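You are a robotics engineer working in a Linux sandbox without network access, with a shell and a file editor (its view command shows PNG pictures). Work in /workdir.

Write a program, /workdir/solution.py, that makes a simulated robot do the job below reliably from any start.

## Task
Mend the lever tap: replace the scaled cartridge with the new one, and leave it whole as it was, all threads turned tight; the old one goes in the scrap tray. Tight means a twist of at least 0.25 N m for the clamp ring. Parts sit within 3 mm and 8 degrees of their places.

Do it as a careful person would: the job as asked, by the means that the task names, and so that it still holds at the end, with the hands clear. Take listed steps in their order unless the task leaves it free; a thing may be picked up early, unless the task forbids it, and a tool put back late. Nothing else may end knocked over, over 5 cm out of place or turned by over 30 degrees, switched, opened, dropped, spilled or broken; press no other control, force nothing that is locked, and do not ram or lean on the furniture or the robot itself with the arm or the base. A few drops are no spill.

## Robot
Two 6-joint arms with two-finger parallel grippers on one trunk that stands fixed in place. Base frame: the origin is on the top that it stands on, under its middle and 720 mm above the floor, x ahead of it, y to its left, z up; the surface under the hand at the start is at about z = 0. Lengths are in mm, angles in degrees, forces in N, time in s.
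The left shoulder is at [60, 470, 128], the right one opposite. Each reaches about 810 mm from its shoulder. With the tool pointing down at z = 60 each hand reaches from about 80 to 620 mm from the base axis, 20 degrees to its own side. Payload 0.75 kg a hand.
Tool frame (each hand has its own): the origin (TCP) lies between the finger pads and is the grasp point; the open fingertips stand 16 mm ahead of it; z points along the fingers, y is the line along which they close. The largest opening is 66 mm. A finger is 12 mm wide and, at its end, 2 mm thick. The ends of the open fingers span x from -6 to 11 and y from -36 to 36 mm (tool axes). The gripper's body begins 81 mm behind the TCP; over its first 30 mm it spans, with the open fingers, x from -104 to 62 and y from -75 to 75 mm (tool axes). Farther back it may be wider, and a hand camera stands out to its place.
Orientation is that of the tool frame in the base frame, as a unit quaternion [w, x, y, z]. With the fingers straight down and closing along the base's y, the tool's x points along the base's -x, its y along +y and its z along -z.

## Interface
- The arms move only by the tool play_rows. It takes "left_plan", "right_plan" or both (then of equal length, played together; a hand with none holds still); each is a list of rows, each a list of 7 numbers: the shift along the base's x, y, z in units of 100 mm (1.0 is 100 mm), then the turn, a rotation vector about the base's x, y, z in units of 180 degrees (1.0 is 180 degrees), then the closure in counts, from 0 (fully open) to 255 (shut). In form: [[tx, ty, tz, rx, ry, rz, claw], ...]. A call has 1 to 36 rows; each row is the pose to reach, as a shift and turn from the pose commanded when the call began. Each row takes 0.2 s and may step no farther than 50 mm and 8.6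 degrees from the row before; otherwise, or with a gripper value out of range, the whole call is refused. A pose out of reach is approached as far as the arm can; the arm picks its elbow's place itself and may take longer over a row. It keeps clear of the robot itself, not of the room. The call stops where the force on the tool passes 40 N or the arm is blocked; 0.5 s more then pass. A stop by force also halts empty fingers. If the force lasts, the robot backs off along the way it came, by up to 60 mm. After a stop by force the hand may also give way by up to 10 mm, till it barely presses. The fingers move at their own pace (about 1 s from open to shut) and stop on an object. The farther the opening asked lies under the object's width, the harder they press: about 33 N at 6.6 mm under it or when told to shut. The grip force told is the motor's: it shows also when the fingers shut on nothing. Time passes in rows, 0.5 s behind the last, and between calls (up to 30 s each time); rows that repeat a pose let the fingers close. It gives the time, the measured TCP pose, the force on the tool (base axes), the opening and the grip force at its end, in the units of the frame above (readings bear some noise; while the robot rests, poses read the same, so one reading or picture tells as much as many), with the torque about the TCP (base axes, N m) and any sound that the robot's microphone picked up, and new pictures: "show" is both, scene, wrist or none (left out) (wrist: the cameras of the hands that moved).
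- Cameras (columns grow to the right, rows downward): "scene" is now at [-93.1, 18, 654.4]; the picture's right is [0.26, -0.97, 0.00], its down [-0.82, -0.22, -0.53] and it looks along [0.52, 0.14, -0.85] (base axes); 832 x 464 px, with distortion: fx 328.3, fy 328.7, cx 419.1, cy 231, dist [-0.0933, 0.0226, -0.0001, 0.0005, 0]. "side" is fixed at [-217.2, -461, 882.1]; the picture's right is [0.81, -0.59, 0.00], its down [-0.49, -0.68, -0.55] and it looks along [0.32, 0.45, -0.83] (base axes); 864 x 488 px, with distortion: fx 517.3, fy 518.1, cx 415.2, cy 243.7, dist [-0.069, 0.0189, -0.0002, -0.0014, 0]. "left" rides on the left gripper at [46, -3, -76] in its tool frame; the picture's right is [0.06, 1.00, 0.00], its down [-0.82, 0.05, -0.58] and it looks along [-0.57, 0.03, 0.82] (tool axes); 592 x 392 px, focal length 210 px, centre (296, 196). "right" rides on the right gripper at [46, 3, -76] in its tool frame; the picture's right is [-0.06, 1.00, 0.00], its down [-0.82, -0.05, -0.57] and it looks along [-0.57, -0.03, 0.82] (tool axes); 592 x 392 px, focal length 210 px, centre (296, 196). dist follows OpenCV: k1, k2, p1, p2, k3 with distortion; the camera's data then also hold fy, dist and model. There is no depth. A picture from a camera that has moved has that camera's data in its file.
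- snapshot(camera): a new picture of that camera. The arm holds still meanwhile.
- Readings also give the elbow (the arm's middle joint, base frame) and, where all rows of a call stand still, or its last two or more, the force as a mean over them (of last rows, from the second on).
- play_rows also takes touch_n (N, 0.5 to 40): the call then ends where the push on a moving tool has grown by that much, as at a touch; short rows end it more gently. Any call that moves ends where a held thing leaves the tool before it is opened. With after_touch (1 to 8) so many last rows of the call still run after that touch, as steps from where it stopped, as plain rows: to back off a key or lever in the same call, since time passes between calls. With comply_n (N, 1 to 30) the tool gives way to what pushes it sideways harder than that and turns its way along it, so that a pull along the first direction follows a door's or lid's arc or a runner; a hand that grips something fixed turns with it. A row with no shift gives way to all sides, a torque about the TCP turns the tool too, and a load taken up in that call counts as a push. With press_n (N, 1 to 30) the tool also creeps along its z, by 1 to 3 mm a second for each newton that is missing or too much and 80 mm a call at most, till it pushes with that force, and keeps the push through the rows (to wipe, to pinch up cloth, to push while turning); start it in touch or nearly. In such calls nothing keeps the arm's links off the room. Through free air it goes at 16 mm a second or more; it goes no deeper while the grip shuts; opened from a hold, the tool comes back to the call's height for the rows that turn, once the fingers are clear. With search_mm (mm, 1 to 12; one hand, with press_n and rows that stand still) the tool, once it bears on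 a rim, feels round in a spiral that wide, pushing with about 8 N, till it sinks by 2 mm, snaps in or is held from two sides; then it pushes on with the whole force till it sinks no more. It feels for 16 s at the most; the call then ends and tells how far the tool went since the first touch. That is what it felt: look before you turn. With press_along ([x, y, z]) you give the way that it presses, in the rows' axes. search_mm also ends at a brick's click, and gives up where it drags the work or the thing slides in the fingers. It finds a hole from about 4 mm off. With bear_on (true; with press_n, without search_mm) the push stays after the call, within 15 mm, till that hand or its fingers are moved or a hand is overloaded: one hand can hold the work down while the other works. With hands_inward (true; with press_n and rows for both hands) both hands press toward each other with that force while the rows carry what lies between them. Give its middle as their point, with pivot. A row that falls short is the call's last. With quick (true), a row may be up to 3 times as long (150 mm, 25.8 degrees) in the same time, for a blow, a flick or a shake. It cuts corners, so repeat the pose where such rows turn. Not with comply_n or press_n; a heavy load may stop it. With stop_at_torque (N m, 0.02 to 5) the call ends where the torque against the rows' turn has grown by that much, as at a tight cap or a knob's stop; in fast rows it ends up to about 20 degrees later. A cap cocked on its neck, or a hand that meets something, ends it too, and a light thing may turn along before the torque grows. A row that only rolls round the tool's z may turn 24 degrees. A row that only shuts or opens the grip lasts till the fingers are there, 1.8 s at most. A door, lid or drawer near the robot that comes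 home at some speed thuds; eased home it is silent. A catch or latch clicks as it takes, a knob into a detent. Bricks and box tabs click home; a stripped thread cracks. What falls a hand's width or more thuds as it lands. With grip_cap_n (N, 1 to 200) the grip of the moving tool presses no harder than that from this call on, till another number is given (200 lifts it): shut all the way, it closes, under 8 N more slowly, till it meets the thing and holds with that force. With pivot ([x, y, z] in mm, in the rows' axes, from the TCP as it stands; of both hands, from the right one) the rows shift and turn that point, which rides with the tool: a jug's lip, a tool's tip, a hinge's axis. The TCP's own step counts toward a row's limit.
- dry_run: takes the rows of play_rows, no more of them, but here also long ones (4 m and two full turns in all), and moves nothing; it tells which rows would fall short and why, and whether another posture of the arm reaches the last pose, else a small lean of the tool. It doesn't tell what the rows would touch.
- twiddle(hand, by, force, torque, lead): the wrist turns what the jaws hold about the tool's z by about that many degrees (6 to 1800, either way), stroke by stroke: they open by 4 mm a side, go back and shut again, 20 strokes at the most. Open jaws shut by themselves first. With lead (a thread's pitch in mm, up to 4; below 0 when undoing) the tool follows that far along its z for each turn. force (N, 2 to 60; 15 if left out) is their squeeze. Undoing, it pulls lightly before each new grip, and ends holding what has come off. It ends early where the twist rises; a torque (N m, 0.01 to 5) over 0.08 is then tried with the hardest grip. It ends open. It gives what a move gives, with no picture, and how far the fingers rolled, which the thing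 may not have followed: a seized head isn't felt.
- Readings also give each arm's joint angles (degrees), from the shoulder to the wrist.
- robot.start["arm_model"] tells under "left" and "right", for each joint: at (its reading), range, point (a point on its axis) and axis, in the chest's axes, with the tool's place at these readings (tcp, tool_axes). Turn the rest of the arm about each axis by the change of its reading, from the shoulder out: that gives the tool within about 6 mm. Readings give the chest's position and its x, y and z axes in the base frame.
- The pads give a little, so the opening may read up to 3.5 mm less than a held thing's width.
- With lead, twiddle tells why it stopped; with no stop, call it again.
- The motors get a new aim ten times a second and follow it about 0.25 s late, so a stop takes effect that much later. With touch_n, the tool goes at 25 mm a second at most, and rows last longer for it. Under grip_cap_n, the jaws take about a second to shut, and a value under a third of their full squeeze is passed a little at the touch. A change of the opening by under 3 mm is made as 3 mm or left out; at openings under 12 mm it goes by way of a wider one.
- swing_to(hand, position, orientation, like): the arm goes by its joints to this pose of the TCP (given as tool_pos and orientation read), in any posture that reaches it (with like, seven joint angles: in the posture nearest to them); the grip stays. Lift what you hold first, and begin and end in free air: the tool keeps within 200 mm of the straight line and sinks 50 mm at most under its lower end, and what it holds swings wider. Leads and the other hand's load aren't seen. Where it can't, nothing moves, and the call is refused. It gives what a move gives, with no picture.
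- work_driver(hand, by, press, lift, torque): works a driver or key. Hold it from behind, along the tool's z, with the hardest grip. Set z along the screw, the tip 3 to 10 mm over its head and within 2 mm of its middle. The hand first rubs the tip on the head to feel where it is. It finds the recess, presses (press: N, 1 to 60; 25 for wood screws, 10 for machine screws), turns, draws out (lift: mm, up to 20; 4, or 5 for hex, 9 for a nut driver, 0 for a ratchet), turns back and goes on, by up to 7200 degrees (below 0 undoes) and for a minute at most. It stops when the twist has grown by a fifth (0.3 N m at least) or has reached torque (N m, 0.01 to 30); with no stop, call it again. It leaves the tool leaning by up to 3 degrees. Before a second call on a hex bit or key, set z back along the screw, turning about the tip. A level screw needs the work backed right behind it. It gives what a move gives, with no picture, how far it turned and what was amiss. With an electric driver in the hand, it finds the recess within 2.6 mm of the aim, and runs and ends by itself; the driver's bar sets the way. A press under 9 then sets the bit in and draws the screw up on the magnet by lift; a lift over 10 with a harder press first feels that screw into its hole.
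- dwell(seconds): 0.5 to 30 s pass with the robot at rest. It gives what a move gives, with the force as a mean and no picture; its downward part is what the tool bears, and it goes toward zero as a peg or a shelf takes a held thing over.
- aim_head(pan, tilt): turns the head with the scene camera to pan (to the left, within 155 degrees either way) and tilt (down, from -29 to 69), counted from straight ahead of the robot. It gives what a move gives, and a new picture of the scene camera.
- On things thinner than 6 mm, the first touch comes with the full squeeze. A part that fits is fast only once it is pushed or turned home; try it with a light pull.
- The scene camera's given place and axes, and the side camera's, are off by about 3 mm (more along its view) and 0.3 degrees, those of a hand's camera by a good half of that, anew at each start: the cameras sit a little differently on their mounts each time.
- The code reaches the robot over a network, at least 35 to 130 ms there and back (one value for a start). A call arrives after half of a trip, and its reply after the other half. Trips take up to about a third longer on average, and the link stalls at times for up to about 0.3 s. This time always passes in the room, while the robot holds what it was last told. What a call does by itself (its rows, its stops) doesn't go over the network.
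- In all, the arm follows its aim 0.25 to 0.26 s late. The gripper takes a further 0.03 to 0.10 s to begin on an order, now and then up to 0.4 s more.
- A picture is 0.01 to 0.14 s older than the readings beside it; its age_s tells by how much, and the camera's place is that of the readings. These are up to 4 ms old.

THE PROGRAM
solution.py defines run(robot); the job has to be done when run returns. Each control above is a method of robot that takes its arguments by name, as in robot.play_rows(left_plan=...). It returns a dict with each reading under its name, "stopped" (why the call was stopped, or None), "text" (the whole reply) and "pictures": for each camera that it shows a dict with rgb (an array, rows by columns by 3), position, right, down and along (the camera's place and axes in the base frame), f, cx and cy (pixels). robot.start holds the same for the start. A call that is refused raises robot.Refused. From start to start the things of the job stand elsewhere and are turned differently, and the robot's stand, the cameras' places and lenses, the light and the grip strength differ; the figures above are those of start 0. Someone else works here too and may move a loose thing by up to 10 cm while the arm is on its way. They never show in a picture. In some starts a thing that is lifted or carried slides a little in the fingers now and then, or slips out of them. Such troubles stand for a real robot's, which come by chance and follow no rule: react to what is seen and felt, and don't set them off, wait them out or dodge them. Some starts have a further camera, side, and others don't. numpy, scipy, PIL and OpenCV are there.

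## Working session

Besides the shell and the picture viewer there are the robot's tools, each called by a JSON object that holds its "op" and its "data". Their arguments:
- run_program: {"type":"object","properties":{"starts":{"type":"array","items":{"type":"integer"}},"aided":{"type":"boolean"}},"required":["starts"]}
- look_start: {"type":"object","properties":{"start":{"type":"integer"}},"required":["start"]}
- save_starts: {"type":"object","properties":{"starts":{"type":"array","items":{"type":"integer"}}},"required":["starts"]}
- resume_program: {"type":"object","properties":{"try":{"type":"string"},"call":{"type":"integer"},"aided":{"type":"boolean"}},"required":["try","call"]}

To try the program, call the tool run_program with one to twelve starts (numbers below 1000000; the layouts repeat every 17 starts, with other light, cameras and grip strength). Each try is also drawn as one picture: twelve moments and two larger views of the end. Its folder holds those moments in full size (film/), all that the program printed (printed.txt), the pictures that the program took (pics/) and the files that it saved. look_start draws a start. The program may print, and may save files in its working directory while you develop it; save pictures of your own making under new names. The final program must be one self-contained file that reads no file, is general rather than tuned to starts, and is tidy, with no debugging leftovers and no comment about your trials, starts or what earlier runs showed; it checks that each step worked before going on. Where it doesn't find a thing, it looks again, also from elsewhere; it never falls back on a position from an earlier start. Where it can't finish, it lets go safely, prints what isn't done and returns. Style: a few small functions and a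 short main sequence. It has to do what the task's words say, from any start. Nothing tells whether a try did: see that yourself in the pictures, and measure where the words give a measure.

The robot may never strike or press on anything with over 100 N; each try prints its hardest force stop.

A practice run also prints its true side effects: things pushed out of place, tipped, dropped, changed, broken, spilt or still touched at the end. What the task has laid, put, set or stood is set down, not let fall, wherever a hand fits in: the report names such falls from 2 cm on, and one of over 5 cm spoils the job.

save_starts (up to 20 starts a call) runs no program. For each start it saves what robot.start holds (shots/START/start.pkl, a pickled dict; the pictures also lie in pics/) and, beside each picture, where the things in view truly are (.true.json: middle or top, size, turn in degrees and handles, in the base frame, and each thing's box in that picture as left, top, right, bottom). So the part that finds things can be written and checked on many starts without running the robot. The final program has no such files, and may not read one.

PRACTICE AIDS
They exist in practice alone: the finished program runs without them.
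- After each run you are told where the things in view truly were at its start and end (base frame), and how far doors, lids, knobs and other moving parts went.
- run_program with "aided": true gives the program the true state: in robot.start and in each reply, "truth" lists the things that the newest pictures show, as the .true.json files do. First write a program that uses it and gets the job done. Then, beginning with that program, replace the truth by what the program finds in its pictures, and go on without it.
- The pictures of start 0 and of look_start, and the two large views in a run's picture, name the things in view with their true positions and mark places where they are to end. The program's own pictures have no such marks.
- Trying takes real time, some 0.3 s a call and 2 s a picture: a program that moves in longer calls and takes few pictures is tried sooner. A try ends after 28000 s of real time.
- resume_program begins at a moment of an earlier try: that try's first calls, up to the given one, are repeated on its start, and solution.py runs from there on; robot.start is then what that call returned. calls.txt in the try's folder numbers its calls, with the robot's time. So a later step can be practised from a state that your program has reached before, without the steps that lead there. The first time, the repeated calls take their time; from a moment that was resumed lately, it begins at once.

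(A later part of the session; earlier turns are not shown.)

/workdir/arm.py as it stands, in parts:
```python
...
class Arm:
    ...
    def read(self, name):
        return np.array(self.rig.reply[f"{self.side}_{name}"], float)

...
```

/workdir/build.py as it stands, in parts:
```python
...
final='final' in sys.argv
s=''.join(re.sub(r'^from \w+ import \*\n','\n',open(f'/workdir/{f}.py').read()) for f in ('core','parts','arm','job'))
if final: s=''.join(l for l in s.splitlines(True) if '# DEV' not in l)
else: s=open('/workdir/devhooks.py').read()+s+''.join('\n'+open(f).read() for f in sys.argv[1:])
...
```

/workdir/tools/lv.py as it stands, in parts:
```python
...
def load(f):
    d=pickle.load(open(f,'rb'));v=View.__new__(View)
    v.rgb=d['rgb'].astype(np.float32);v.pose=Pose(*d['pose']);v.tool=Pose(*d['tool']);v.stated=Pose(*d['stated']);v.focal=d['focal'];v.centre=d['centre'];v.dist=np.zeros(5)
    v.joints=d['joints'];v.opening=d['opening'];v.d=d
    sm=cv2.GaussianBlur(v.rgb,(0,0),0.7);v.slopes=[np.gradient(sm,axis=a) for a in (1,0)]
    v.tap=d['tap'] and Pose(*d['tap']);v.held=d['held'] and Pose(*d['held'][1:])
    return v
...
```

{"op": "run_program", "data": {"starts": [25,33,39,42,46,53,4]}}

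```text
start 25: the program ran to its end; ended at 789 s after 466 calls; force stops 0; side effects: none; picture: runs/037_start25/film.png
truly, at the start (base frame, mm): new cartridge middle [71.0, -221.0, 37.0], turned -34.0 degrees; dome cover middle [123.0, 30.0, 113.0], turned -90.0 degrees; tap handle middle [123.0, -7.0, 139.0], turned -90.0 degrees; tap scrap top [138.0, 290.0, 4.0], turned -90.0 degrees; lever tap leaflet middle [405.0, 55.0, 133.0], turned -92.0 degrees; scrap tray middle [138.0, 290.0, 14.0], turned -90.0 degrees
truly, at the end (base frame, mm): new cartridge middle [123.0, 30.0, 104.0], turned -34.0 degrees; clamp ring middle [123.0, 30.0, 106.0], turned 59.0 degrees; dome cover middle [123.0, 30.0, 113.0], turned -90.0 degrees; tap handle middle [123.0, -7.0, 139.0], turned -90.0 degrees; scaled cartridge middle [137.0, 290.0, 41.0], turned -89.0 degrees; tap scrap top [138.0, 290.0, 4.0], turned -90.0 degrees; scrap tray middle [138.0, 290.0, 14.0], turned -90.0 degrees; lever tap leaflet middle [405.0, 55.0, 133.0], turned -92.0 degrees
The tap is mended.

start 33: the program ran to its end; ended at 1042 s after 538 calls; force stops 0; side effects: none; picture: runs/037_start33/film.png
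truly, at the start (base frame, mm): new cartridge middle [152.0, -268.0, 37.0], turned -152.0 degrees; dome cover middle [123.0, -70.0, 113.0], turned -90.0 degrees; tap handle middle [123.0, -107.0, 139.0], turned -90.0 degrees; tap scrap top [138.0, 190.0, 4.0], turned -90.0 degrees; lever tap leaflet middle [390.0, -139.0, 133.0], turned -102.0 degrees
truly, at the end (base frame, mm): new cartridge middle [123.0, -70.0, 104.0], turned 143.0 degrees; clamp ring middle [123.0, -70.0, 106.0], turned 62.0 degrees; dome cover middle [123.0, -70.0, 113.0], turned -93.0 degrees; tap handle middle [122.0, -107.0, 139.0], turned -91.0 degrees; scaled cartridge middle [137.0, 186.0, 41.0], turned -91.0 degrees; tap scrap top [138.0, 190.0, 4.0], turned -90.0 degrees; lever tap leaflet middle [390.0, -139.0, 133.0], turned -102.0 degrees; scrap tray middle [138.0, 190.0, 14.0], turned -90.0 degrees
The tap is mended.

start 39: the program ran to its end; ended at 612 s after 357 calls; force stops 0; side effects: none; picture: runs/037_start39/film.png
truly, at the start (base frame, mm): new cartridge middle [35.0, -240.0, 37.0], turned -94.0 degrees; dome cover middle [173.0, -70.0, 113.0], turned -90.0 degrees; tap handle middle [173.0, -107.0, 139.0], turned -90.0 degrees; tap scrap top [188.0, 190.0, 4.0], turned -90.0 degrees; lever tap leaflet middle [427.0, -179.0, 133.0], turned -108.0 degrees
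truly, at the end (base frame, mm): new cartridge middle [173.0, -70.0, 104.0], turned -91.0 degrees; dome cover middle [173.0, -70.0, 113.0], turned -78.0 degrees; tap handle middle [172.0, -107.0, 139.0], turned -91.0 degrees; scaled cartridge middle [185.0, 192.0, 41.0], turned -88.0 degrees; tap scrap top [188.0, 190.0, 4.0], turned -90.0 degrees; scrap tray middle [188.0, 190.0, 14.0], turned -90.0 degrees; lever tap leaflet middle [427.0, -179.0, 133.0], turned -108.0 degrees
The tap is mended.

start 42: the program ran to its end; ended at 620 s after 388 calls; force stops 0; side effects: none; picture: runs/037_start42/film.png
truly, at the start (base frame, mm): new cartridge middle [71.0, -221.0, 37.0], turned -34.0 degrees; dome cover middle [123.0, 30.0, 113.0], turned -90.0 degrees; tap handle middle [123.0, -7.0, 139.0], turned -90.0 degrees; tap scrap top [138.0, 290.0, 4.0], turned -90.0 degrees; lever tap leaflet middle [405.0, 55.0, 133.0], turned -92.0 degrees; scrap tray middle [138.0, 290.0, 14.0], turned -90.0 degrees
truly, at the end (base frame, mm): new cartridge middle [123.0, 30.0, 104.0], turned -35.0 degrees; clamp ring middle [123.0, 30.0, 106.0], turned 61.0 degrees; dome cover middle [123.0, 30.0, 113.0], turned -100.0 degrees; tap handle middle [124.0, -7.0, 139.0], turned -89.0 degrees; scaled cartridge middle [137.0, 292.0, 41.0], turned -83.0 degrees; tap scrap top [138.0, 290.0, 4.0], turned -90.0 degrees; scrap tray middle [138.0, 290.0, 14.0], turned -90.0 degrees; lever tap leaflet middle [405.0, 55.0, 133.0], turned -92.0 degrees
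The tap is mended.

start 46: the program ran to its end; ended at 857 s after 499 calls; force stops 0; side effects: none; picture: runs/037_start46/film.png
truly, at the start (base frame, mm): new cartridge middle [62.0, -56.0, 37.0], turned 88.0 degrees; dome cover middle [173.0, 30.0, 113.0], turned -90.0 degrees; tap handle middle [173.0, -7.0, 139.0], turned -90.0 degrees; tap scrap top [188.0, 290.0, 4.0], turned -90.0 degrees; scrap tray middle [188.0, 290.0, 14.0], turned -90.0 degrees; lever tap leaflet middle [443.0, -62.0, 133.0], turned -107.0 degrees
truly, at the end (base frame, mm): new cartridge middle [173.0, 30.0, 104.0], turned -173.0 degrees; clamp ring middle [173.0, 30.0, 106.0], turned 63.0 degrees; dome cover middle [173.0, 30.0, 113.0], turned -83.0 degrees; tap handle middle [173.0, -7.0, 139.0], turned -90.0 degrees; scaled cartridge middle [186.0, 289.0, 41.0], turned -85.0 degrees; tap scrap top [188.0, 290.0, 4.0], turned -90.0 degrees; scrap tray middle [188.0, 290.0, 14.0], turned -90.0 degrees; lever tap leaflet middle [443.0, -62.0, 133.0], turned -107.0 degrees
The tap is mended.

start 53: the program ran to its end; ended at 704 s after 427 calls; force stops 0; side effects: none; picture: runs/037_start53/film.png
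truly, at the start (base frame, mm): new cartridge middle [13.0, -119.0, 37.0], turned -159.0 degrees; dome cover middle [123.0, 30.0, 113.0], turned -90.0 degrees; tap handle middle [123.0, -7.0, 139.0], turned -90.0 degrees; tap scrap top [138.0, 290.0, 4.0], turned -90.0 degrees; lever tap leaflet middle [379.0, 25.0, 133.0], turned -88.0 degrees; scrap tray middle [138.0, 290.0, 14.0], turned -90.0 degrees
truly, at the end (base frame, mm): new cartridge middle [123.0, 30.0, 104.0], turned -123.0 degrees; clamp ring middle [123.0, 30.0, 106.0], turned 59.0 degrees; dome cover middle [123.0, 30.0, 113.0], turned -90.0 degrees; tap handle middle [123.0, -7.0, 139.0], turned -90.0 degrees; scaled cartridge middle [136.0, 290.0, 41.0], turned -84.0 degrees; tap scrap top [138.0, 290.0, 4.0], turned -90.0 degrees; scrap tray middle [138.0, 290.0, 14.0], turned -90.0 degrees; lever tap leaflet middle [379.0, 25.0, 133.0], turned -88.0 degrees
The tap is mended.

start 4: the program ran to its end; ended at 796 s after 446 calls; force stops 0; side effects: none; picture: runs/037_start4/film.png
truly, at the start (base frame, mm): new cartridge middle [102.0, -348.0, 37.0], turned 30.0 degrees; dome cover middle [173.0, -20.0, 113.0], turned -90.0 degrees; tap handle middle [173.0, -57.0, 139.0], turned -90.0 degrees; tap scrap top [188.0, 240.0, 4.0], turned -90.0 degrees; lever tap leaflet middle [419.0, -133.0, 133.0], turned -86.0 degrees; scrap tray middle [188.0, 240.0, 14.0], turned -90.0 degrees
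truly, at the end (base frame, mm): new cartridge middle [173.0, -20.0, 104.0], turned 56.0 degrees; clamp ring middle [173.0, -20.0, 106.0], turned 61.0 degrees; dome cover middle [173.0, -20.0, 113.0], turned -89.0 degrees; tap handle middle [172.0, -57.0, 139.0], turned -91.0 degrees; scaled cartridge middle [188.0, 239.0, 41.0], turned -88.0 degrees; tap scrap top [188.0, 240.0, 4.0], turned -90.0 degrees; scrap tray middle [188.0, 240.0, 14.0], turned -90.0 degrees; lever tap leaflet middle [419.0, -133.0, 133.0], turned -86.0 degrees
The tap is mended.
```

```bash
cd /workdir; for s in 25 33 39 42 46 53 4; do echo "--- $s"; grep -E "TROUBLE|regrip missed|parking.* [2-9] [-0-9.]+ again|>>.*(thud|limit|blocked|crack)" runs/037_start$s/log.txt | cut -c1-150; grep snug runs/037_start$s/log.txt | tail -1; done; grep -n "new cartridge" runs/036_start59/log.txt; cat tools/vs.py
```

```text
--- 25
#302 snug [0.1 0.2 0.7] 89.31
--- 33
#478 TROUBLE the handle does not go in
#264 snug [-0.2 -0.1 0.7] 90.07
--- 39
#253 snug [0.0 0.0 0.6] 90.22
--- 42
#277 snug [-0.1 0.0 0.6] 90.72
--- 46
#382 snug [0.1 0.1 0.7] -26.38
--- 53
#261 regrip missed 37.8 [0.4 -0.8 -3.0 -0.4 0.0 -0.2]
#306 snug [0.1 0.1 0.7] 89.59
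--- 4
#344 snug [-0.1 0.2 0.8] -28.67
48:#152 == fit the new cartridge
49:#154 grasp plan new cartridge 90.00 0.00 hold 90.00 0.00 22.50 False 20.00 room 30.92
50:#158 sight new cartridge 0.87 [67.0 -223.0 0.9] 0.00 0.00
51:#159 grasp plan new cartridge 90.00 -0.00 hold 90.00 0.00 22.50 False 20.00 room 37.82
52:#162 close new cartridge 0.83 [0.4 0.2 -0.5 0.0 0.0 0.0]
53:#169 grasp new cartridge 22.60 [-0.0 1.6 2.0 0.6 -0.3 -0.0]
54:#173 held new cartridge 0.79 [5.8 0.2 58.6] [1.8 0.2 3.6 -0.3 1.8 -0.0]
55:#182 entry new cartridge [-0.0 0.1 0.9 0.2 0.1 -0.1]
71:#203 inspect new cartridge 0.84 [-0.0 0.0 0.8] 0.72 0.00
# usage: vs.py run_dir n1 n2 ... : montage of hand views
from lv import *
d='/workdir/runs/'+sys.argv[1];ims=[]
for n in sys.argv[2:]:
    v=load(d+'/v%03d.pkl'%int(n));im=draw(v,[],0.9);cv2.putText(im,'%s %s y%d l%d'%(n,v.tool.at.round(),yaw_of(v.tool.axes),lean_of(v.tool.axes)),(2,14),0,.5,(0,255,255));ims.append(im)
mont(ims,3)
```

View /workdir/runs/037_start33/film.png

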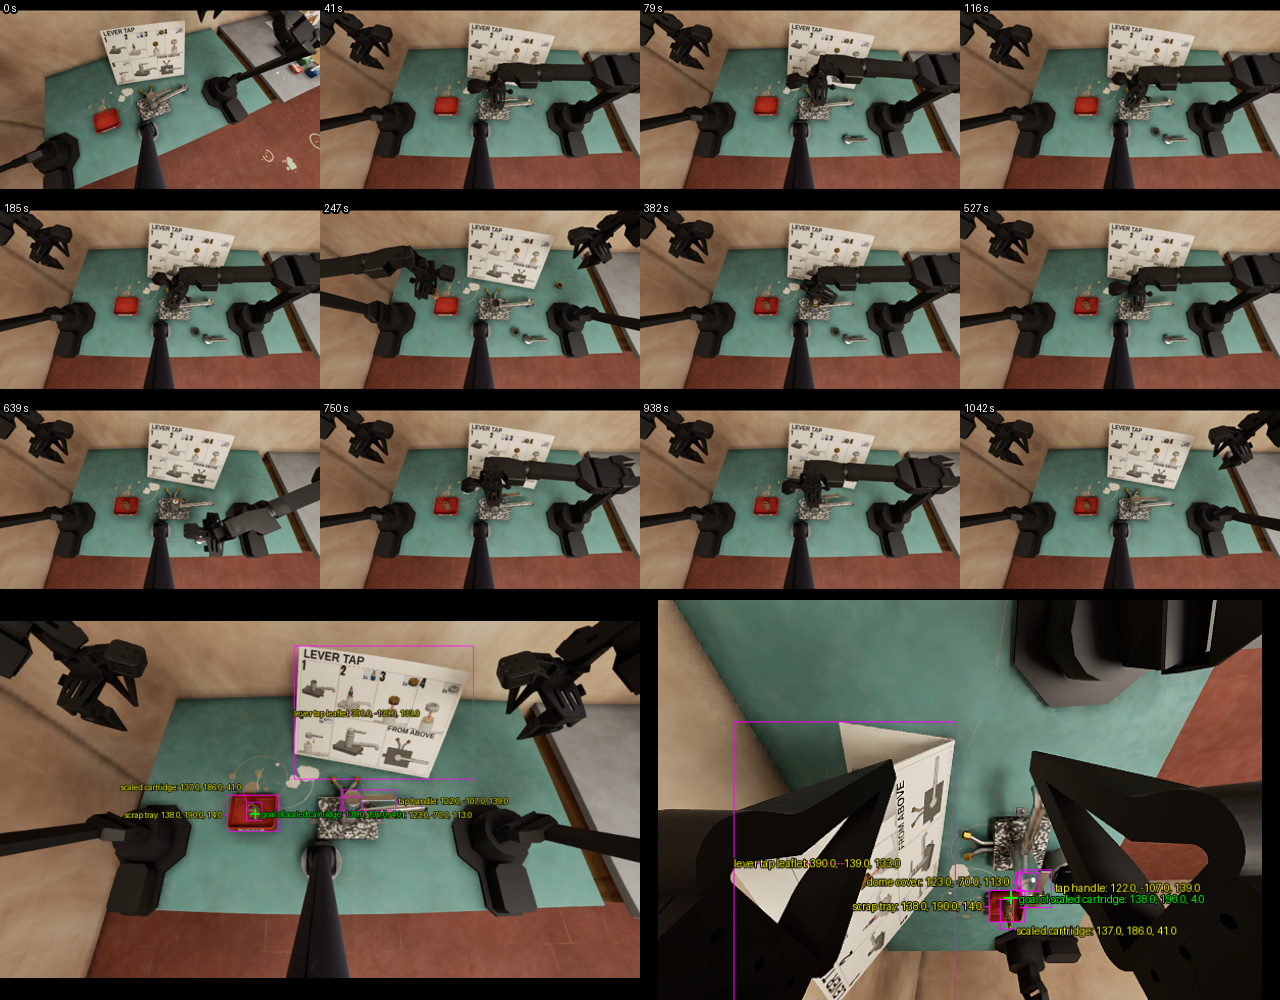

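```bash
cd /workdir; sed -n '/press the handle on/,$p' runs/037_start33/log.txt | grep -v "^#[0-9]* sink" | cut -c1-150; echo; sed -n '/press the handle on/,$p' runs/037_start33/log.txt | grep "sink" | head -24 | cut -c1-150
```

```text
#317 == press the handle on
#318 grasp plan handle 89.39 0.00 hold 90.00 -0.00 40.50 False 19.98 room 69.65
#321 sight handle 0.63 [-44.1 -235.4 -3.4] -0.10 0.00
#322 grasp plan handle 89.90 -0.00 hold 90.00 0.00 40.50 False 20.00 room 70.74
#324 close handle 0.03 [3.7 -0.9 -0.5 -0.0 0.0 0.4]
#326 leaflet 0.93 [296.5 -117.5 0.2] -12.15
#326 newcomers [56.0 -250.0 0.0] [174.0 192.0 0.0] [226.0 -58.0 0.0] [170.0 -254.0 0.0]
#333 sight handle 0.70 [47.4 -240.8 -2.1] 14.43 0.00
#334 grasp plan handle 144.43 20.00 hold 130.00 20.00 40.50 False -0.90 room 18.73
#336 close handle 0.82 [1.6 -1.5 1.7 0.0 -0.0 -1.3]
#340 grasp handle 41.10 [0.3 -0.4 0.5 0.7 0.2 -0.3]
#342 parking handle [-46.6 -186.5 17.5] 130.00 20.00 1 14.86 again 90.00 0.00
#345 down handle [-0.2 -0.5 -0.7 0.0 -0.1 -0.3]
#348 sight handle 0.88 [-41.9 -191.9 -1.4] -3.99 0.00
#350 grasp plan handle 86.01 -0.00 hold 90.00 0.00 40.50 False 19.88 room 52.38
#353 sight handle 0.62 [-42.5 -192.7 0.8] -3.75 0.00
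#354 grasp plan handle 86.25 -0.00 hold 90.00 0.00 40.50 False 19.89 room 54.51
#356 close handle 0.58 [1.1 0.3 -1.7 0.0 0.0 -0.1]
#362 grasp handle 41.10 [0.8 0.9 0.2 0.2 0.0 0.2]
#365 held handle 0.51 [-2.3 -0.0 23.9] [-6.3 -0.0 5.9 -0.1 -11.1 -0.2]
#371 entry handle [0.1 0.5 0.3 0.2 0.2 -0.0]
#384 held handle 0.48 [-2.5 -0.0 23.5] [-0.2 -0.0 -0.3 0.0 -1.1 0.4]
#385 entry handle [0.2 0.2 0.3 -0.1 0.1 -0.0]
#399 held handle 0.47 [-2.7 -0.0 23.3] [-0.3 0.0 -0.2 0.1 0.2 -0.0]
#402 entry handle [1.3 1.0 0.5 0.1 -0.1 0.1]
#416 held handle 0.46 [-2.2 0.0 23.9] [0.5 0.0 0.5 0.1 0.0 0.2]
#425 entry handle [-1.3 -0.5 0.5 0.2 -0.0 0.3]
#439 held handle 0.51 [-2.5 0.0 23.1] [-0.3 -0.0 -0.8 0.1 -0.8 -0.1]
#444 entry handle [-0.6 0.8 -0.7 -0.2 -0.2 0.3]
#457 held handle 0.51 [-2.4 0.1 23.1] [0.1 0.1 0.1 0.0 -0.7 0.0]
#465 entry handle [0.8 -1.1 0.4 0.1 -0.1 -0.0]
#478 TROUBLE the handle does not go in
#481 parking handle [0.2 -217.0 23.1] 90.19 13.38 1 16.80 again 90.00 -0.00
#484 down handle [0.3 -4.8 -4.9 -0.8 -0.4 -0.0]
#487 sight handle 0.75 [1.0 -228.6 0.3] 0.40 0.00
#491 grasp plan handle 90.40 -0.00 hold 90.00 -0.00 40.50 False 19.99 room 25.36
#494 sight handle 0.65 [0.4 -229.7 2.4] 0.49 0.00
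#495 grasp plan handle 90.49 -0.00 hold 90.00 -0.00 40.50 False 19.99 room 25.91
#497 close handle 0.61 [1.1 0.5 -2.2 0.0 0.0 -0.0]
#501 grasp handle 41.40 [-0.2 -1.3 -1.3 -0.4 -0.0 0.3]
#505 held handle 0.54 [1.5 -0.3 18.5] [-2.5 -0.3 0.5 -0.1 -1.1 -0.4]
#512 entry handle [-0.5 0.1 0.3 0.0 -0.2 0.1]
#524 inspect handle 0.60 [-0.7 -0.2 -0.1] -0.24 0.00
#530 press 13 [0.5 4.9 41.7] [0.6 2.1 13.8] 
#531 press 16 [0.5 4.8 41.7] [0.6 1.7 17.1] 
#532 press 19 [0.6 4.8 41.7] [0.6 -2.9 21.7] 
#533   >> [123.3 -64.0 163.8] heard: snap
#533 press 22 [0.7 4.2 40.9] [0.3 -3.6 25.8] heard: snap
#537 inspect handle 0.60 [-0.3 -0.1 -1.5] -0.37 0.00

#372 sink 14.01 15.33 [0.3 1.1 161.8] [-1.6 -5.3 -0.9]
#373 sink 10.82 8.51 [0.4 1.9 158.7] [0.6 4.5 7.7]
#374 sink 10.75 5.32 [0.5 2.1 158.6] [-0.2 5.8 11.2]
#376 sink 10.69 5.19 [0.5 2.2 158.5] [0.3 -0.1 6.2]
#378 sink 10.69 5.19 [0.5 2.0 158.5] [0.2 -5.6 1.6]
#380 sink 10.69 5.19 [0.4 2.0 158.5] [0.5 -1.1 2.8]
#386 sink 17.49 15.27 [0.1 3.5 165.0] [-0.6 -1.2 1.4]
#387 sink 12.89 11.99 [0.3 3.2 160.4] [-0.2 0.6 1.0]
#388 sink 10.58 7.39 [0.3 3.7 158.1] [1.3 7.5 9.2]
#389 sink 10.50 5.08 [0.3 3.9 158.0] [1.8 6.5 11.4]
#391 sink 10.34 4.94 [0.3 4.2 157.8] [-0.8 -2.9 4.3]
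#393 sink 10.44 4.94 [0.1 3.8 157.9] [-0.5 -1.5 2.5]
#395 sink 10.42 4.92 [0.0 4.0 157.9] [0.1 -0.5 3.8]
#403 sink 17.02 15.51 [1.3 3.5 164.4] [0.6 3.4 1.4]
#404 sink 13.62 11.52 [1.2 3.2 161.0] [-0.4 3.7 1.2]
#405 sink 11.02 8.12 [1.2 2.9 158.4] [1.1 7.5 8.2]
#406 sink 10.94 5.52 [1.3 3.1 158.3] [0.0 6.5 9.7]
#408 sink 10.96 5.36 [1.4 3.0 158.4] [-0.5 -5.4 0.2]
#410 sink 10.95 5.45 [1.6 2.2 158.3] [-0.9 -8.4 -1.9]
#412 sink 10.97 5.47 [1.5 1.7 158.4] [-0.2 -3.6 -1.3]
#426 sink 16.47 15.49 [-1.3 1.1 164.3] [-0.1 -3.2 -0.5]
#427 sink 12.97 10.97 [-1.1 1.1 160.8] [0.2 2.1 2.2]
#428 sink 10.87 7.47 [-1.2 1.0 158.7] [-0.1 2.8 5.1]
#429 sink 10.77 5.37 [-1.1 1.1 158.6] [0.7 6.3 9.7]
```

```bash
cd /workdir/tools; python3 - <<'EOF'
from lv import *
d='/workdir/runs/036_start59/'
ims=[]
for n in (162,173,203):
    v=load(d+'v%03d.pkl'%n)
    im=v.rgb.astype('uint8')[60:330,170:430]
    ims.append(cv2.resize(im,None,fx=2,fy=2,interpolation=cv2.INTER_CUBIC))
top=np.hstack(ims)
sc=cv2.imread(d+'pics/005_scene.png')[:,:,::-1]
lf=cv2.resize(sc[0:240,260:620],None,fx=3,fy=3,interpolation=cv2.INTER_CUBIC)
pad=np.zeros((lf.shape[0],top.shape[1],3),'uint8');pad[:,:lf.shape[1]]=lf
cv2.imwrite('/workdir/tmp/a.png',np.vstack([top,pad])[:,:,::-1])
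EOF
```

```text
(no output)
```

View /workdir/tmp/a.png

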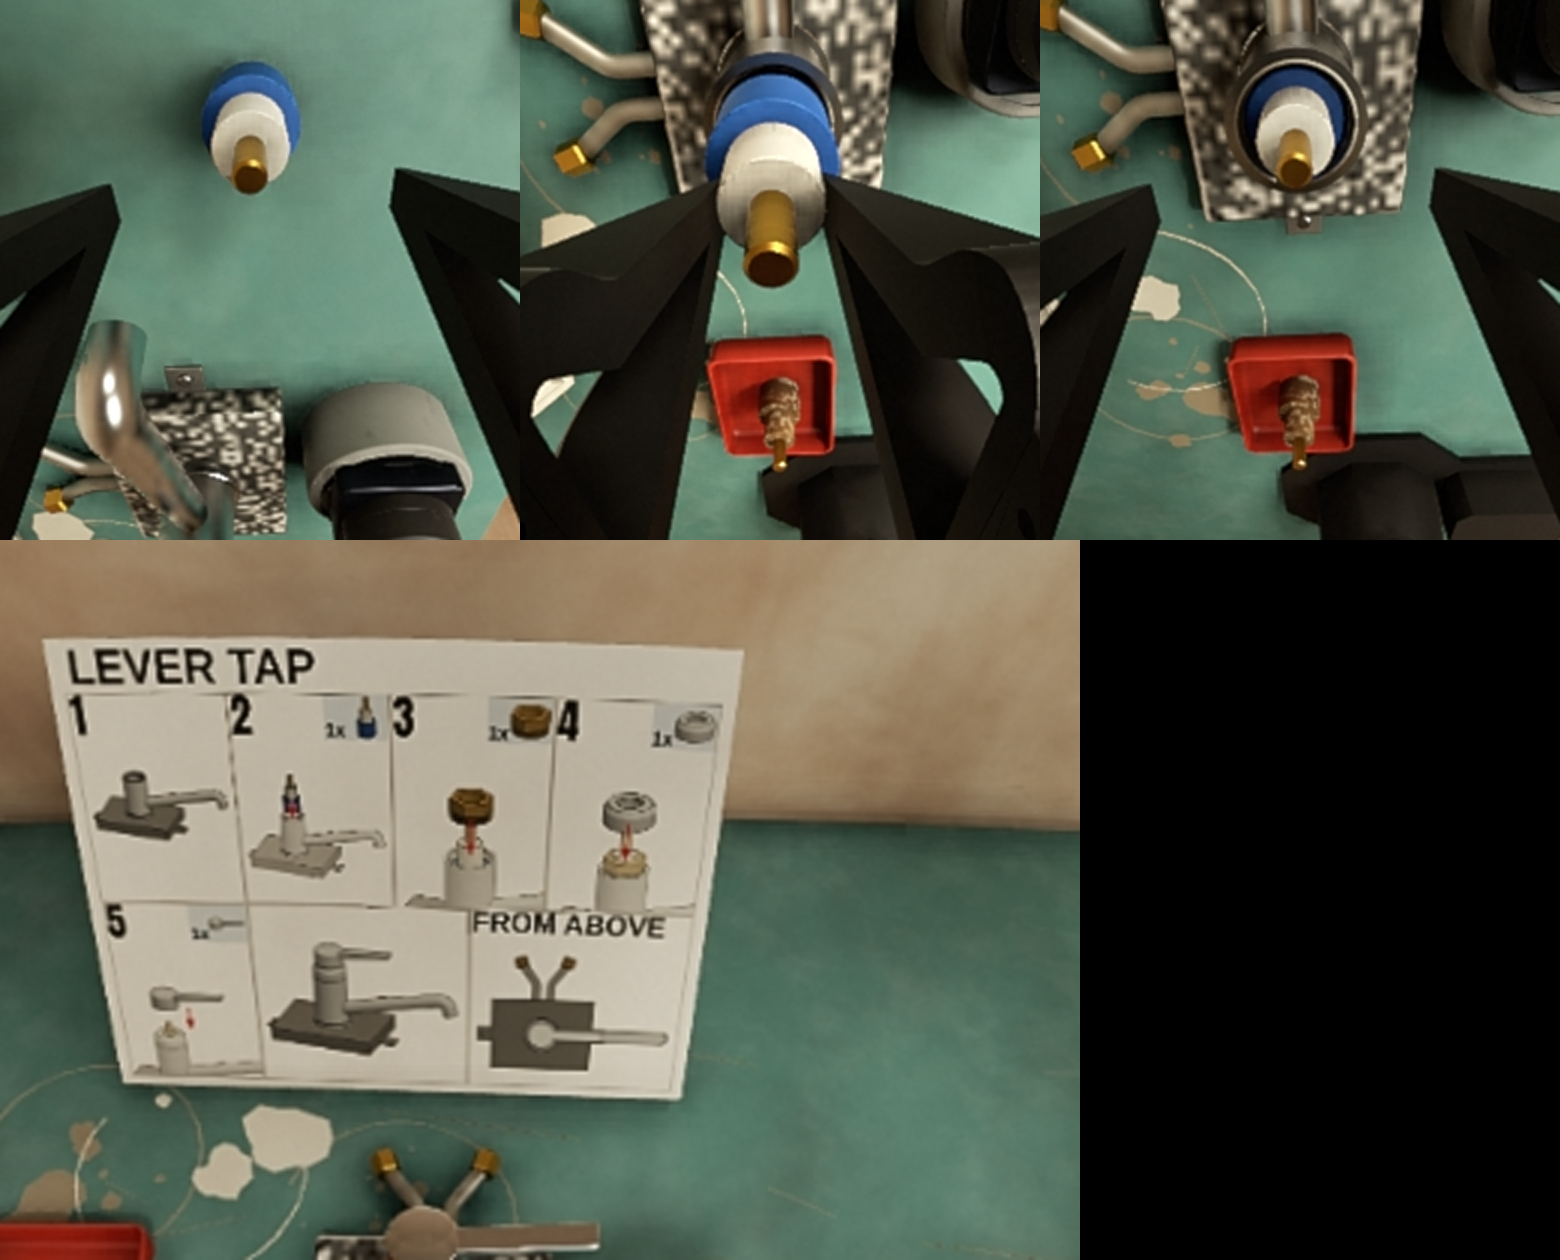

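```bash
cd /workdir; cat > tools/lint.py <<'EOF'
import ast,re,sys,subprocess,collections
s=''.join(re.sub(r'^from \w+ import \*\n','\n',open(f'/workdir/{f}.py').read()) for f in ('core','parts','arm','job'))
s=''.join(l for l in s.splitlines(True) if '# DEV' not in l)
t=ast.parse(s);L=s.splitlines()
print(len(L),'lines')
for i,l in enumerate(L,1):
    if len(l)>120: print('long',i,len(l),l.strip()[:70])
names=collections.Counter(n.id for n in ast.walk(t) if isinstance(n,ast.Name) and isinstance(n.ctx,ast.Load))
attrs=collections.Counter(n.attr for n in ast.walk(t) if isinstance(n,ast.Attribute) and isinstance(n.ctx,ast.Load))
for n in t.body:
    if isinstance(n,(ast.FunctionDef,ast.ClassDef)):
        if not names[n.name] and n.name!='run': print('unused',n.name)
        if isinstance(n,ast.ClassDef):
            for m in n.body:
                if isinstance(m,ast.FunctionDef) and not attrs[m.name] and not m.name.startswith('__'): print('unused method',m.name)
    elif isinstance(n,ast.Assign):
        for q in ast.walk(n.targets[0]):
            if isinstance(q,ast.Name) and not names[q.id]: print('unused const',q.id)
    elif isinstance(n,(ast.Import,ast.ImportFrom)):
        for a in n.names:
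            if not names[a.asname or a.name]: print('unused import',a.name)
for f in ast.walk(t):
    if isinstance(f,ast.FunctionDef):
        ld={n.id for n in ast.walk(f) if isinstance(n,ast.Name) and isinstance(n.ctx,ast.Load)}
        st={n.id for n in ast.walk(f) if isinstance(n,ast.Name) and isinstance(n.ctx,ast.Store)}|{a.arg for a in f.args.args}
        u=st-ld-{'_','self'}
        if u: print('unused local',f.name,u)
        if f.end_lineno-f.lineno>22: print('long function',f.name,f.end_lineno-f.lineno+1)
import builtins
defined={n.name for n in ast.walk(t) if isinstance(n,(ast.FunctionDef,ast.ClassDef))}|{n.id for n in ast.walk(t) if isinstance(n,ast.Name) and isinstance(n.ctx,ast.Store)}|{a.arg for n in ast.walk(t) if isinstance(n,ast.arguments) for a in n.args+n.kwonlyargs+[x for x in (n.vararg,n.kwarg) if x]}|{(a.asname or a.name) for n in ast.walk(t) if isinstance(n,(ast.Import,ast.ImportFrom)) for a in n.names}|set(dir(builtins))|{n.name for n in ast.walk(t) if isinstance(n,ast.ExceptHandler)}
print('undefined',set(names)-defined)
print(sum(isinstance(f,ast.FunctionDef) for f in ast.walk(t)),'functions')
EOF
python3 tools/lint.py
```

```text
1584 lines
long 918 121 (self.handle.on_tap and not self.handle.pose and arm.part is not self.
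long 919 122 return sum((bars(*thing) for thing in things), self.loose_shapes(but) 
long 937 121 return effort + 0.3 * lean + 8 * (lean > 1) + 30 * abs(hold.tool.axes[
long 1212 122 step = max([ORIGIN, *arc(12, 0, count=8)], key=lambda step: min(cleara
long function fit 26
unused local leaflet_edges {'eye'}
unused local rim_edges {'eye'}
unused local hexagon_edges {'eye'}
long function run 24
unused local best_hold {'merit'}
undefined set()
169 functions
```

```bash
cd /workdir; sed -n '/unscrew the clamp/,/scrap the old/p' runs/037_start46/log.txt | cut -c1-140 | head -60; grep -c . runs/037_start46/log.txt; sed -n '/screw the clamp ring tight/,/dome cover on/p' runs/037_start46/log.txt | cut -c1-140 | head -60
```

```text
#42 == unscrew the clamp ring
#45 inspect clamp ring 0.68 [0.1 -0.4 0.1] 2.49 0.00
#50 undo [1.3 0.1 122.1] [-0.3 2.2 0.2 0.6 -0.1 -0.1] 35.2 [-1.5 -7.1 -17.5]
#56 undo [1.3 0.0 122.4] [-0.3 2.5 -0.0 0.8 -0.4 -0.4] 35.2 [0.5 2.3 -9.1]
#65 undo [0.8 0.9 122.1] [0.0 0.6 -0.2 0.4 0.3 -0.2] 35.2 [-1.6 -7.2 -17.5]
#73 undo [1.3 -0.1 123.2] [-0.1 2.7 0.2 0.3 0.6 0.3] 35.2 [-0.9 -0.7 -13.0]
#81 undo [1.0 0.6 126.3] [-0.4 1.5 0.4 -0.7 0.9 0.4] 35.2 [-1.3 -9.7 -12.8]
#88 undo [1.3 0.1 126.2] [-0.2 2.2 0.3 0.4 0.4 0.1] 35.2 [-2.5 -7.4 -12.5]
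#96 undo [1.6 -0.3 127.6] [-0.2 3.1 0.3 0.4 0.6 -0.3] 35.2 [-1.0 -4.4 -11.7]
#103 undo [2.0 -1.1 128.6] [-0.6 3.7 1.3 0.7 0.5 0.2] 35.2 [-1.6 -5.0 -12.3]
#109 undo [1.3 -0.2 126.0] [0.2 3.1 -0.1 0.5 0.5 -0.2] 35.2 [-1.6 -5.2 -16.0]
#117 undo [0.8 0.6 129.1] [0.2 -0.0 6.5 -0.1 0.9 0.0] 35.2 [-2.0 -5.5 -7.2]
#121 parking clamp ring [0.0 -276.0 28.0] 90.00 0.00 1 16.94 again 90.00 0.00
#124 down clamp ring [0.2 -0.8 0.7 -0.2 -0.0 0.1]
#127 sight clamp ring 0.92 [-0.2 -279.0 -0.8] 90.25 0.00
#127 == clear the right hand
#128 == sight the tap with the left hand
#136 cal left [-0.5 1.7 2.0] [-1.5 -0.2 0.5 3.7 -0.5 -2.2] [175.9 29.2 0.0] [[0.7, 0.66], [0.71, 0.64], [0.72, 0.62], [0.72, 0.6]]
#136 == scrap the old cartridge
178
#276 == screw the clamp ring tight
#277 grasp plan clamp ring 90.25 0.00 hold -0.00 -0.00 35.40 False 19.99 room 34.78
#281 sight clamp ring 0.96 [-1.2 -279.9 0.0] 90.25 0.00
#282 grasp plan clamp ring 90.25 0.00 hold -0.00 -0.00 35.40 False 19.99 room 36.35
#284 close clamp ring 0.93 [1.4 0.9 -0.6 -0.0 0.0 -0.3]
#292 grasp clamp ring 35.50 [-0.2 0.9 2.2 0.7 0.1 -0.1]
#297 held clamp ring 0.72 [0.3 -0.5 26.5] [0.3 -0.5 0.7 0.1 1.1 0.1]
#305 entry clamp ring [-0.3 -0.5 0.6 -0.1 0.1 0.2]
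#306 sink 18.44 16.64 [0.3 1.0 145.5] [0.0 2.5 5.1]
#307 sink 18.44 12.94 [0.4 1.1 145.5] [1.6 9.9 11.4]
#309 sink 18.57 13.18 [0.8 1.5 145.6] [1.5 5.6 6.7]
#311 sink 18.56 13.06 [1.2 0.7 145.6] [0.4 1.3 1.8]
#313 sink 18.15 12.75 [1.5 -0.2 145.2] [1.5 5.7 1.3]
#317 held clamp ring 0.72 [0.5 -0.3 27.2] [0.3 0.3 0.7 0.0 0.1 -0.0]
#326 entry clamp ring [-0.1 0.3 0.5 -0.1 0.0 0.2]
#327 sink 16.35 16.54 [0.0 0.3 144.1] [3.1 13.9 1.2]
#328 sink 9.84 10.85 [0.3 0.5 137.6] [2.8 12.8 1.7]
#329 sink 2.84 4.34 [0.7 0.1 130.6] [0.9 7.6 2.2]
#330 sink -0.87 -2.66 [0.6 -0.2 126.9] [-0.1 -0.2 4.1]
#332 screw 4.00 [-0.7 2.0 126.3] -28.59 [0.5 -0.4 0.2] 35.5
#338 screw 3.50 [1.2 1.3 127.8] -28.55 [0.2 0.1 0.2] 35.2
#343 screw 3.00 [-0.4 1.9 126.3] -28.45 [0.3 0.0 0.1] 35.5
#349 screw 2.50 [-0.7 2.4 125.4] -28.46 [0.1 0.0 0.2] 35.5
#355 screw 2.00 [-1.5 2.4 124.2] -28.14 [0.5 0.0 0.2] 35.5
#361 screw 1.51 [-0.2 1.6 122.4] -27.89 [0.4 -0.3 0.2] 35.2
#367 screw 1.01 [-0.8 2.0 122.7] -27.78 [-0.2 0.2 0.2] 35.5
#372 screw 0.51 [-0.8 2.1 124.3] -27.27 [0.5 -0.2 0.1] 35.5
#381 snug [0.0 0.2 0.3] -26.04
#382 snug [0.1 0.1 0.7] -26.38
#382 screw 0.01 [0.7 0.9 123.9] -26.38 [0.1 0.1 0.7] 35.2
#389 inspect clamp ring 0.72 [-0.0 0.1 -0.2] 34.48 0.00
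#389 == press the dome cover on
```

```bash
cd /workdir; sed -n '/press the handle on/,$p' runs/036_start57/log.txt | cut -c1-150 | head -30; awk '$1>=376 && $1<=386' runs/036_start57/trace.txt | cut -c1-220; echo; sed -n '/dome cover on/,/handle on/p' runs/036_start63/log.txt | cut -c1-150 | head -30;  awk '$1>=338 && $1<=352' runs/036_start63/trace.txt | cut -c1-200
```

```text
#370 == press the handle on
#371 grasp plan handle 89.35 -0.00 hold 90.00 0.00 40.50 False 19.98 room 25.96
#375 sight handle 0.65 [250.6 -374.2 2.7] -1.23 0.00
#376 grasp plan handle 88.77 -0.00 hold 90.00 0.00 40.50 False 19.96 room 26.68
#378 close handle 0.62 [0.2 0.2 -1.6 0.0 -0.0 0.5]
#382 grasp handle 41.20 [0.3 -0.4 -0.3 0.1 0.1 0.2]
#384   >> [248.7 -370.9 138.6] stopped in row 5 (right hand): the held thing left the tool
#384 TROUBLE the handle slipped out of the fingers
#390 leaflet 0.84 [324.6 -86.5 0.3] -6.24
#390 newcomers [296.0 -386.0 0.0] [236.0 240.0 0.0] [270.0 16.0 0.0] [208.0 296.0 0.0]
#397 sight handle 0.70 [284.8 -371.0 1.8] 22.16 0.00
#398 grasp plan handle 92.16 0.00 hold 70.00 -0.00 40.50 False 14.06 room 16.12
#400 close handle 0.58 [0.8 -1.4 0.6 0.0 -0.0 -1.2]
#404 grasp handle 39.40 [0.4 -0.1 -0.8 0.0 0.2 -0.3]
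#407 held handle 0.61 [4.0 0.0 19.2] [-0.0 0.0 1.2 -0.2 -1.8 -1.4]
#419 entry handle [-0.1 -0.4 2.4 -0.0 0.0 -0.1]
#420 sink 20.23 17.39 [1.3 6.5 163.3] [0.3 0.7 3.0]
#421 sink 17.43 14.73 [1.6 6.5 160.5] [1.3 1.1 2.5]
#422 sink 13.93 11.93 [1.2 6.4 157.0] [1.3 1.2 3.0]
#423 sink 13.33 8.43 [1.7 6.2 156.4] [1.4 6.0 9.4]
#425 sink 4.89 2.37 [2.0 5.0 148.0] [0.2 -1.1 4.1]
#426 sink 1.78 -0.61 [1.8 5.0 144.9] [-0.3 0.6 3.8]
#427 sink -0.63 -3.00 [2.0 4.8 142.4] [0.5 0.7 3.0]
#433 inspect handle 0.60 [-0.2 0.9 -1.8] 0.21 0.00
#439 press 13 [0.8 5.4 43.0] [2.5 3.5 16.1] 
#440 press 16 [0.8 5.5 42.9] [0.9 -2.0 16.2] 
#441   >> [176.9 -11.4 163.4] heard: snap
#441 press 19 [0.6 4.7 42.2] [0.5 -1.1 20.4] heard: snap
#445 inspect handle 0.59 [0.1 0.7 -3.2] 0.23 0.00
377 r [251.1 -370.8 61.4] [-0.1 -0.2] 88.81 F [1.6 0.4 3.7] Tz -0.04 o 65.9 0.0 
379 r [250.8 -371.0 60.3] [-0.2 -0.3] 88.80 F [2.2 -1.0 2.5] Tz 0.06 o 60.8 0.0 
380 r [250.9 -367.9 19.4] [0.1 0.1] 89.61 F [1.8 -0.9 2.9] Tz 0.00 o 60.8 0.1 
381 r [251.0 -369.5 19.3] [-0.1 0.1] 89.29 F [0.5 1.3 1.8] Tz -0.06 o 60.8 0.0 
382 r [251.1 -370.4 18.8] [-0.1 0.1] 89.45 F [5.1 1.2 4.6] Tz -0.03 o 41.2 33.0 
383 r [248.8 -371.6 26.4] [0.1 0.0] 89.34 F [-0.5 0.8 -7.0] Tz -0.02 o 41.2 32.6 
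384 r [248.7 -370.9 138.6] [0.2 0.3] 89.44 F [0.1 1.6 0.5] Tz -0.06 o 0.0 25.7 stopped in row 5 (right hand): the held thing left the tool
386 l [237.0 396.6 284.2] [1.3 -0.3] -90.43 F [-0.9 -0.9 0.5] Tz 0.10 o 66.1 0.1 

#338 == press the dome cover on
#339 grasp plan dome cover 90.00 0.00 hold 90.00 -0.00 47.50 False 20.00 room 29.27
#343 sight dome cover 0.78 [179.6 -300.7 2.3] -0.00 0.00
#344 grasp plan dome cover 90.00 0.00 hold 90.00 -0.00 47.50 False 20.00 room 28.74
#346 close dome cover 0.77 [1.8 -0.9 0.1 -0.0 -0.0 -0.0]
#349 grasp dome cover 0.00 [-1.2 -0.7 -2.4 -0.1 0.5 0.3]
#349 TROUBLE the fingers missed the dome cover
#355 grasp plan dome cover 70.00 0.00 hold 70.00 -0.00 47.50 False 19.40 room 30.58
#358 sight dome cover 0.48 [179.2 -366.5 1.2] 0.39 0.00
#360 leaflet 0.95 [350.6 -34.5 -0.2] -17.20
#360 newcomers [174.0 -372.0 0.0] [48.0 -34.0 0.0] [232.0 284.0 0.0] [206.0 344.0 0.0] [156.0 268.0 0.0] [288.0 52.0 0.0]
#366 sight dome cover 0.81 [178.3 -365.6 0.7] -0.44 0.00
#367 grasp plan dome cover 39.56 -0.00 hold 40.00 0.00 47.50 False 18.49 room 21.16
#369 close dome cover 0.74 [1.7 -1.3 3.0 0.0 0.0 -0.0]
#373 grasp dome cover 47.80 [-0.5 -0.0 1.0 0.0 -0.2 -0.1]
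#378 held dome cover 0.80 [4.2 -0.1 19.5] [0.2 -0.1 1.0 -0.0 1.1 0.0]
#386 entry dome cover [0.4 0.1 0.4 0.1 -0.1 0.0]
#387 sink 8.54 9.86 [0.7 3.5 132.2] [2.7 8.8 2.7]
#388 sink 2.70 3.04 [0.2 2.6 126.3] [-0.6 -3.5 0.5]
#389 sink -0.78 -2.80 [0.4 3.4 122.8] [2.1 8.4 8.6]
#395 inspect dome cover 0.76 [0.3 -0.2 -0.0] -0.20 0.00
#401 press 13 [0.4 4.9 34.8] [2.2 9.5 11.8] 
#402 press 16 [0.4 4.9 34.8] [1.5 8.0 12.6] 
#403 press 19 [0.4 4.9 34.8] [1.4 6.8 15.7] 
#404 press 22 [0.3 4.7 34.7] [1.1 6.0 17.3] 
#405   >> [175.7 36.7 137.1] heard: snap
#405 press 25 [0.2 4.2 34.1] [0.1 3.6 18.2] heard: snap
#409 inspect dome cover 0.70 [0.1 -0.7 -1.1] -0.23 0.00
#409 == press the handle on
341 r [181.8 -295.9 128.6] [0.4 0.3] 90.14 F [-0.9 1.4 4.5] Tz -0.12 o 66.0 0.1 
342 r [181.0 -297.2 124.1] [-0.1 0.1] 90.11 F [-0.9 1.8 4.6] Tz -0.08 o 66.0 0.1 
345 r [179.8 -297.0 49.2] [0.1 -0.2] 89.91 F [1.7 -0.2 4.3] Tz 0.05 o 66.0 0.1 
347 r [180.8 -297.6 48.5] [0.1 0.1] 89.90 F [0.0 1.8 2.9] Tz -0.06 o 66.0 0.1 
348 r [181.0 -297.1 20.7] [-0.2 0.2] 90.23 F [-0.8 1.1 3.8] Tz -0.03 o 66.0 0.0 
349 r [180.2 -298.3 18.5] [-0.5 -0.1] 90.30 F [-0.4 -0.5 2.0] Tz -0.05 o 0.0 25.5 
351 l [241.8 399.4 281.1] [0.1 0.3] -89.25 F [-1.4 -1.9 0.5] Tz 0.10 o 65.5 0.0 
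352 r [171.9 -298.0 19.2] [-1.9 -0.6] 90.49 F [-11.1 -1.3 14.2] Tz 0.00 o 63.8 0.1 
```

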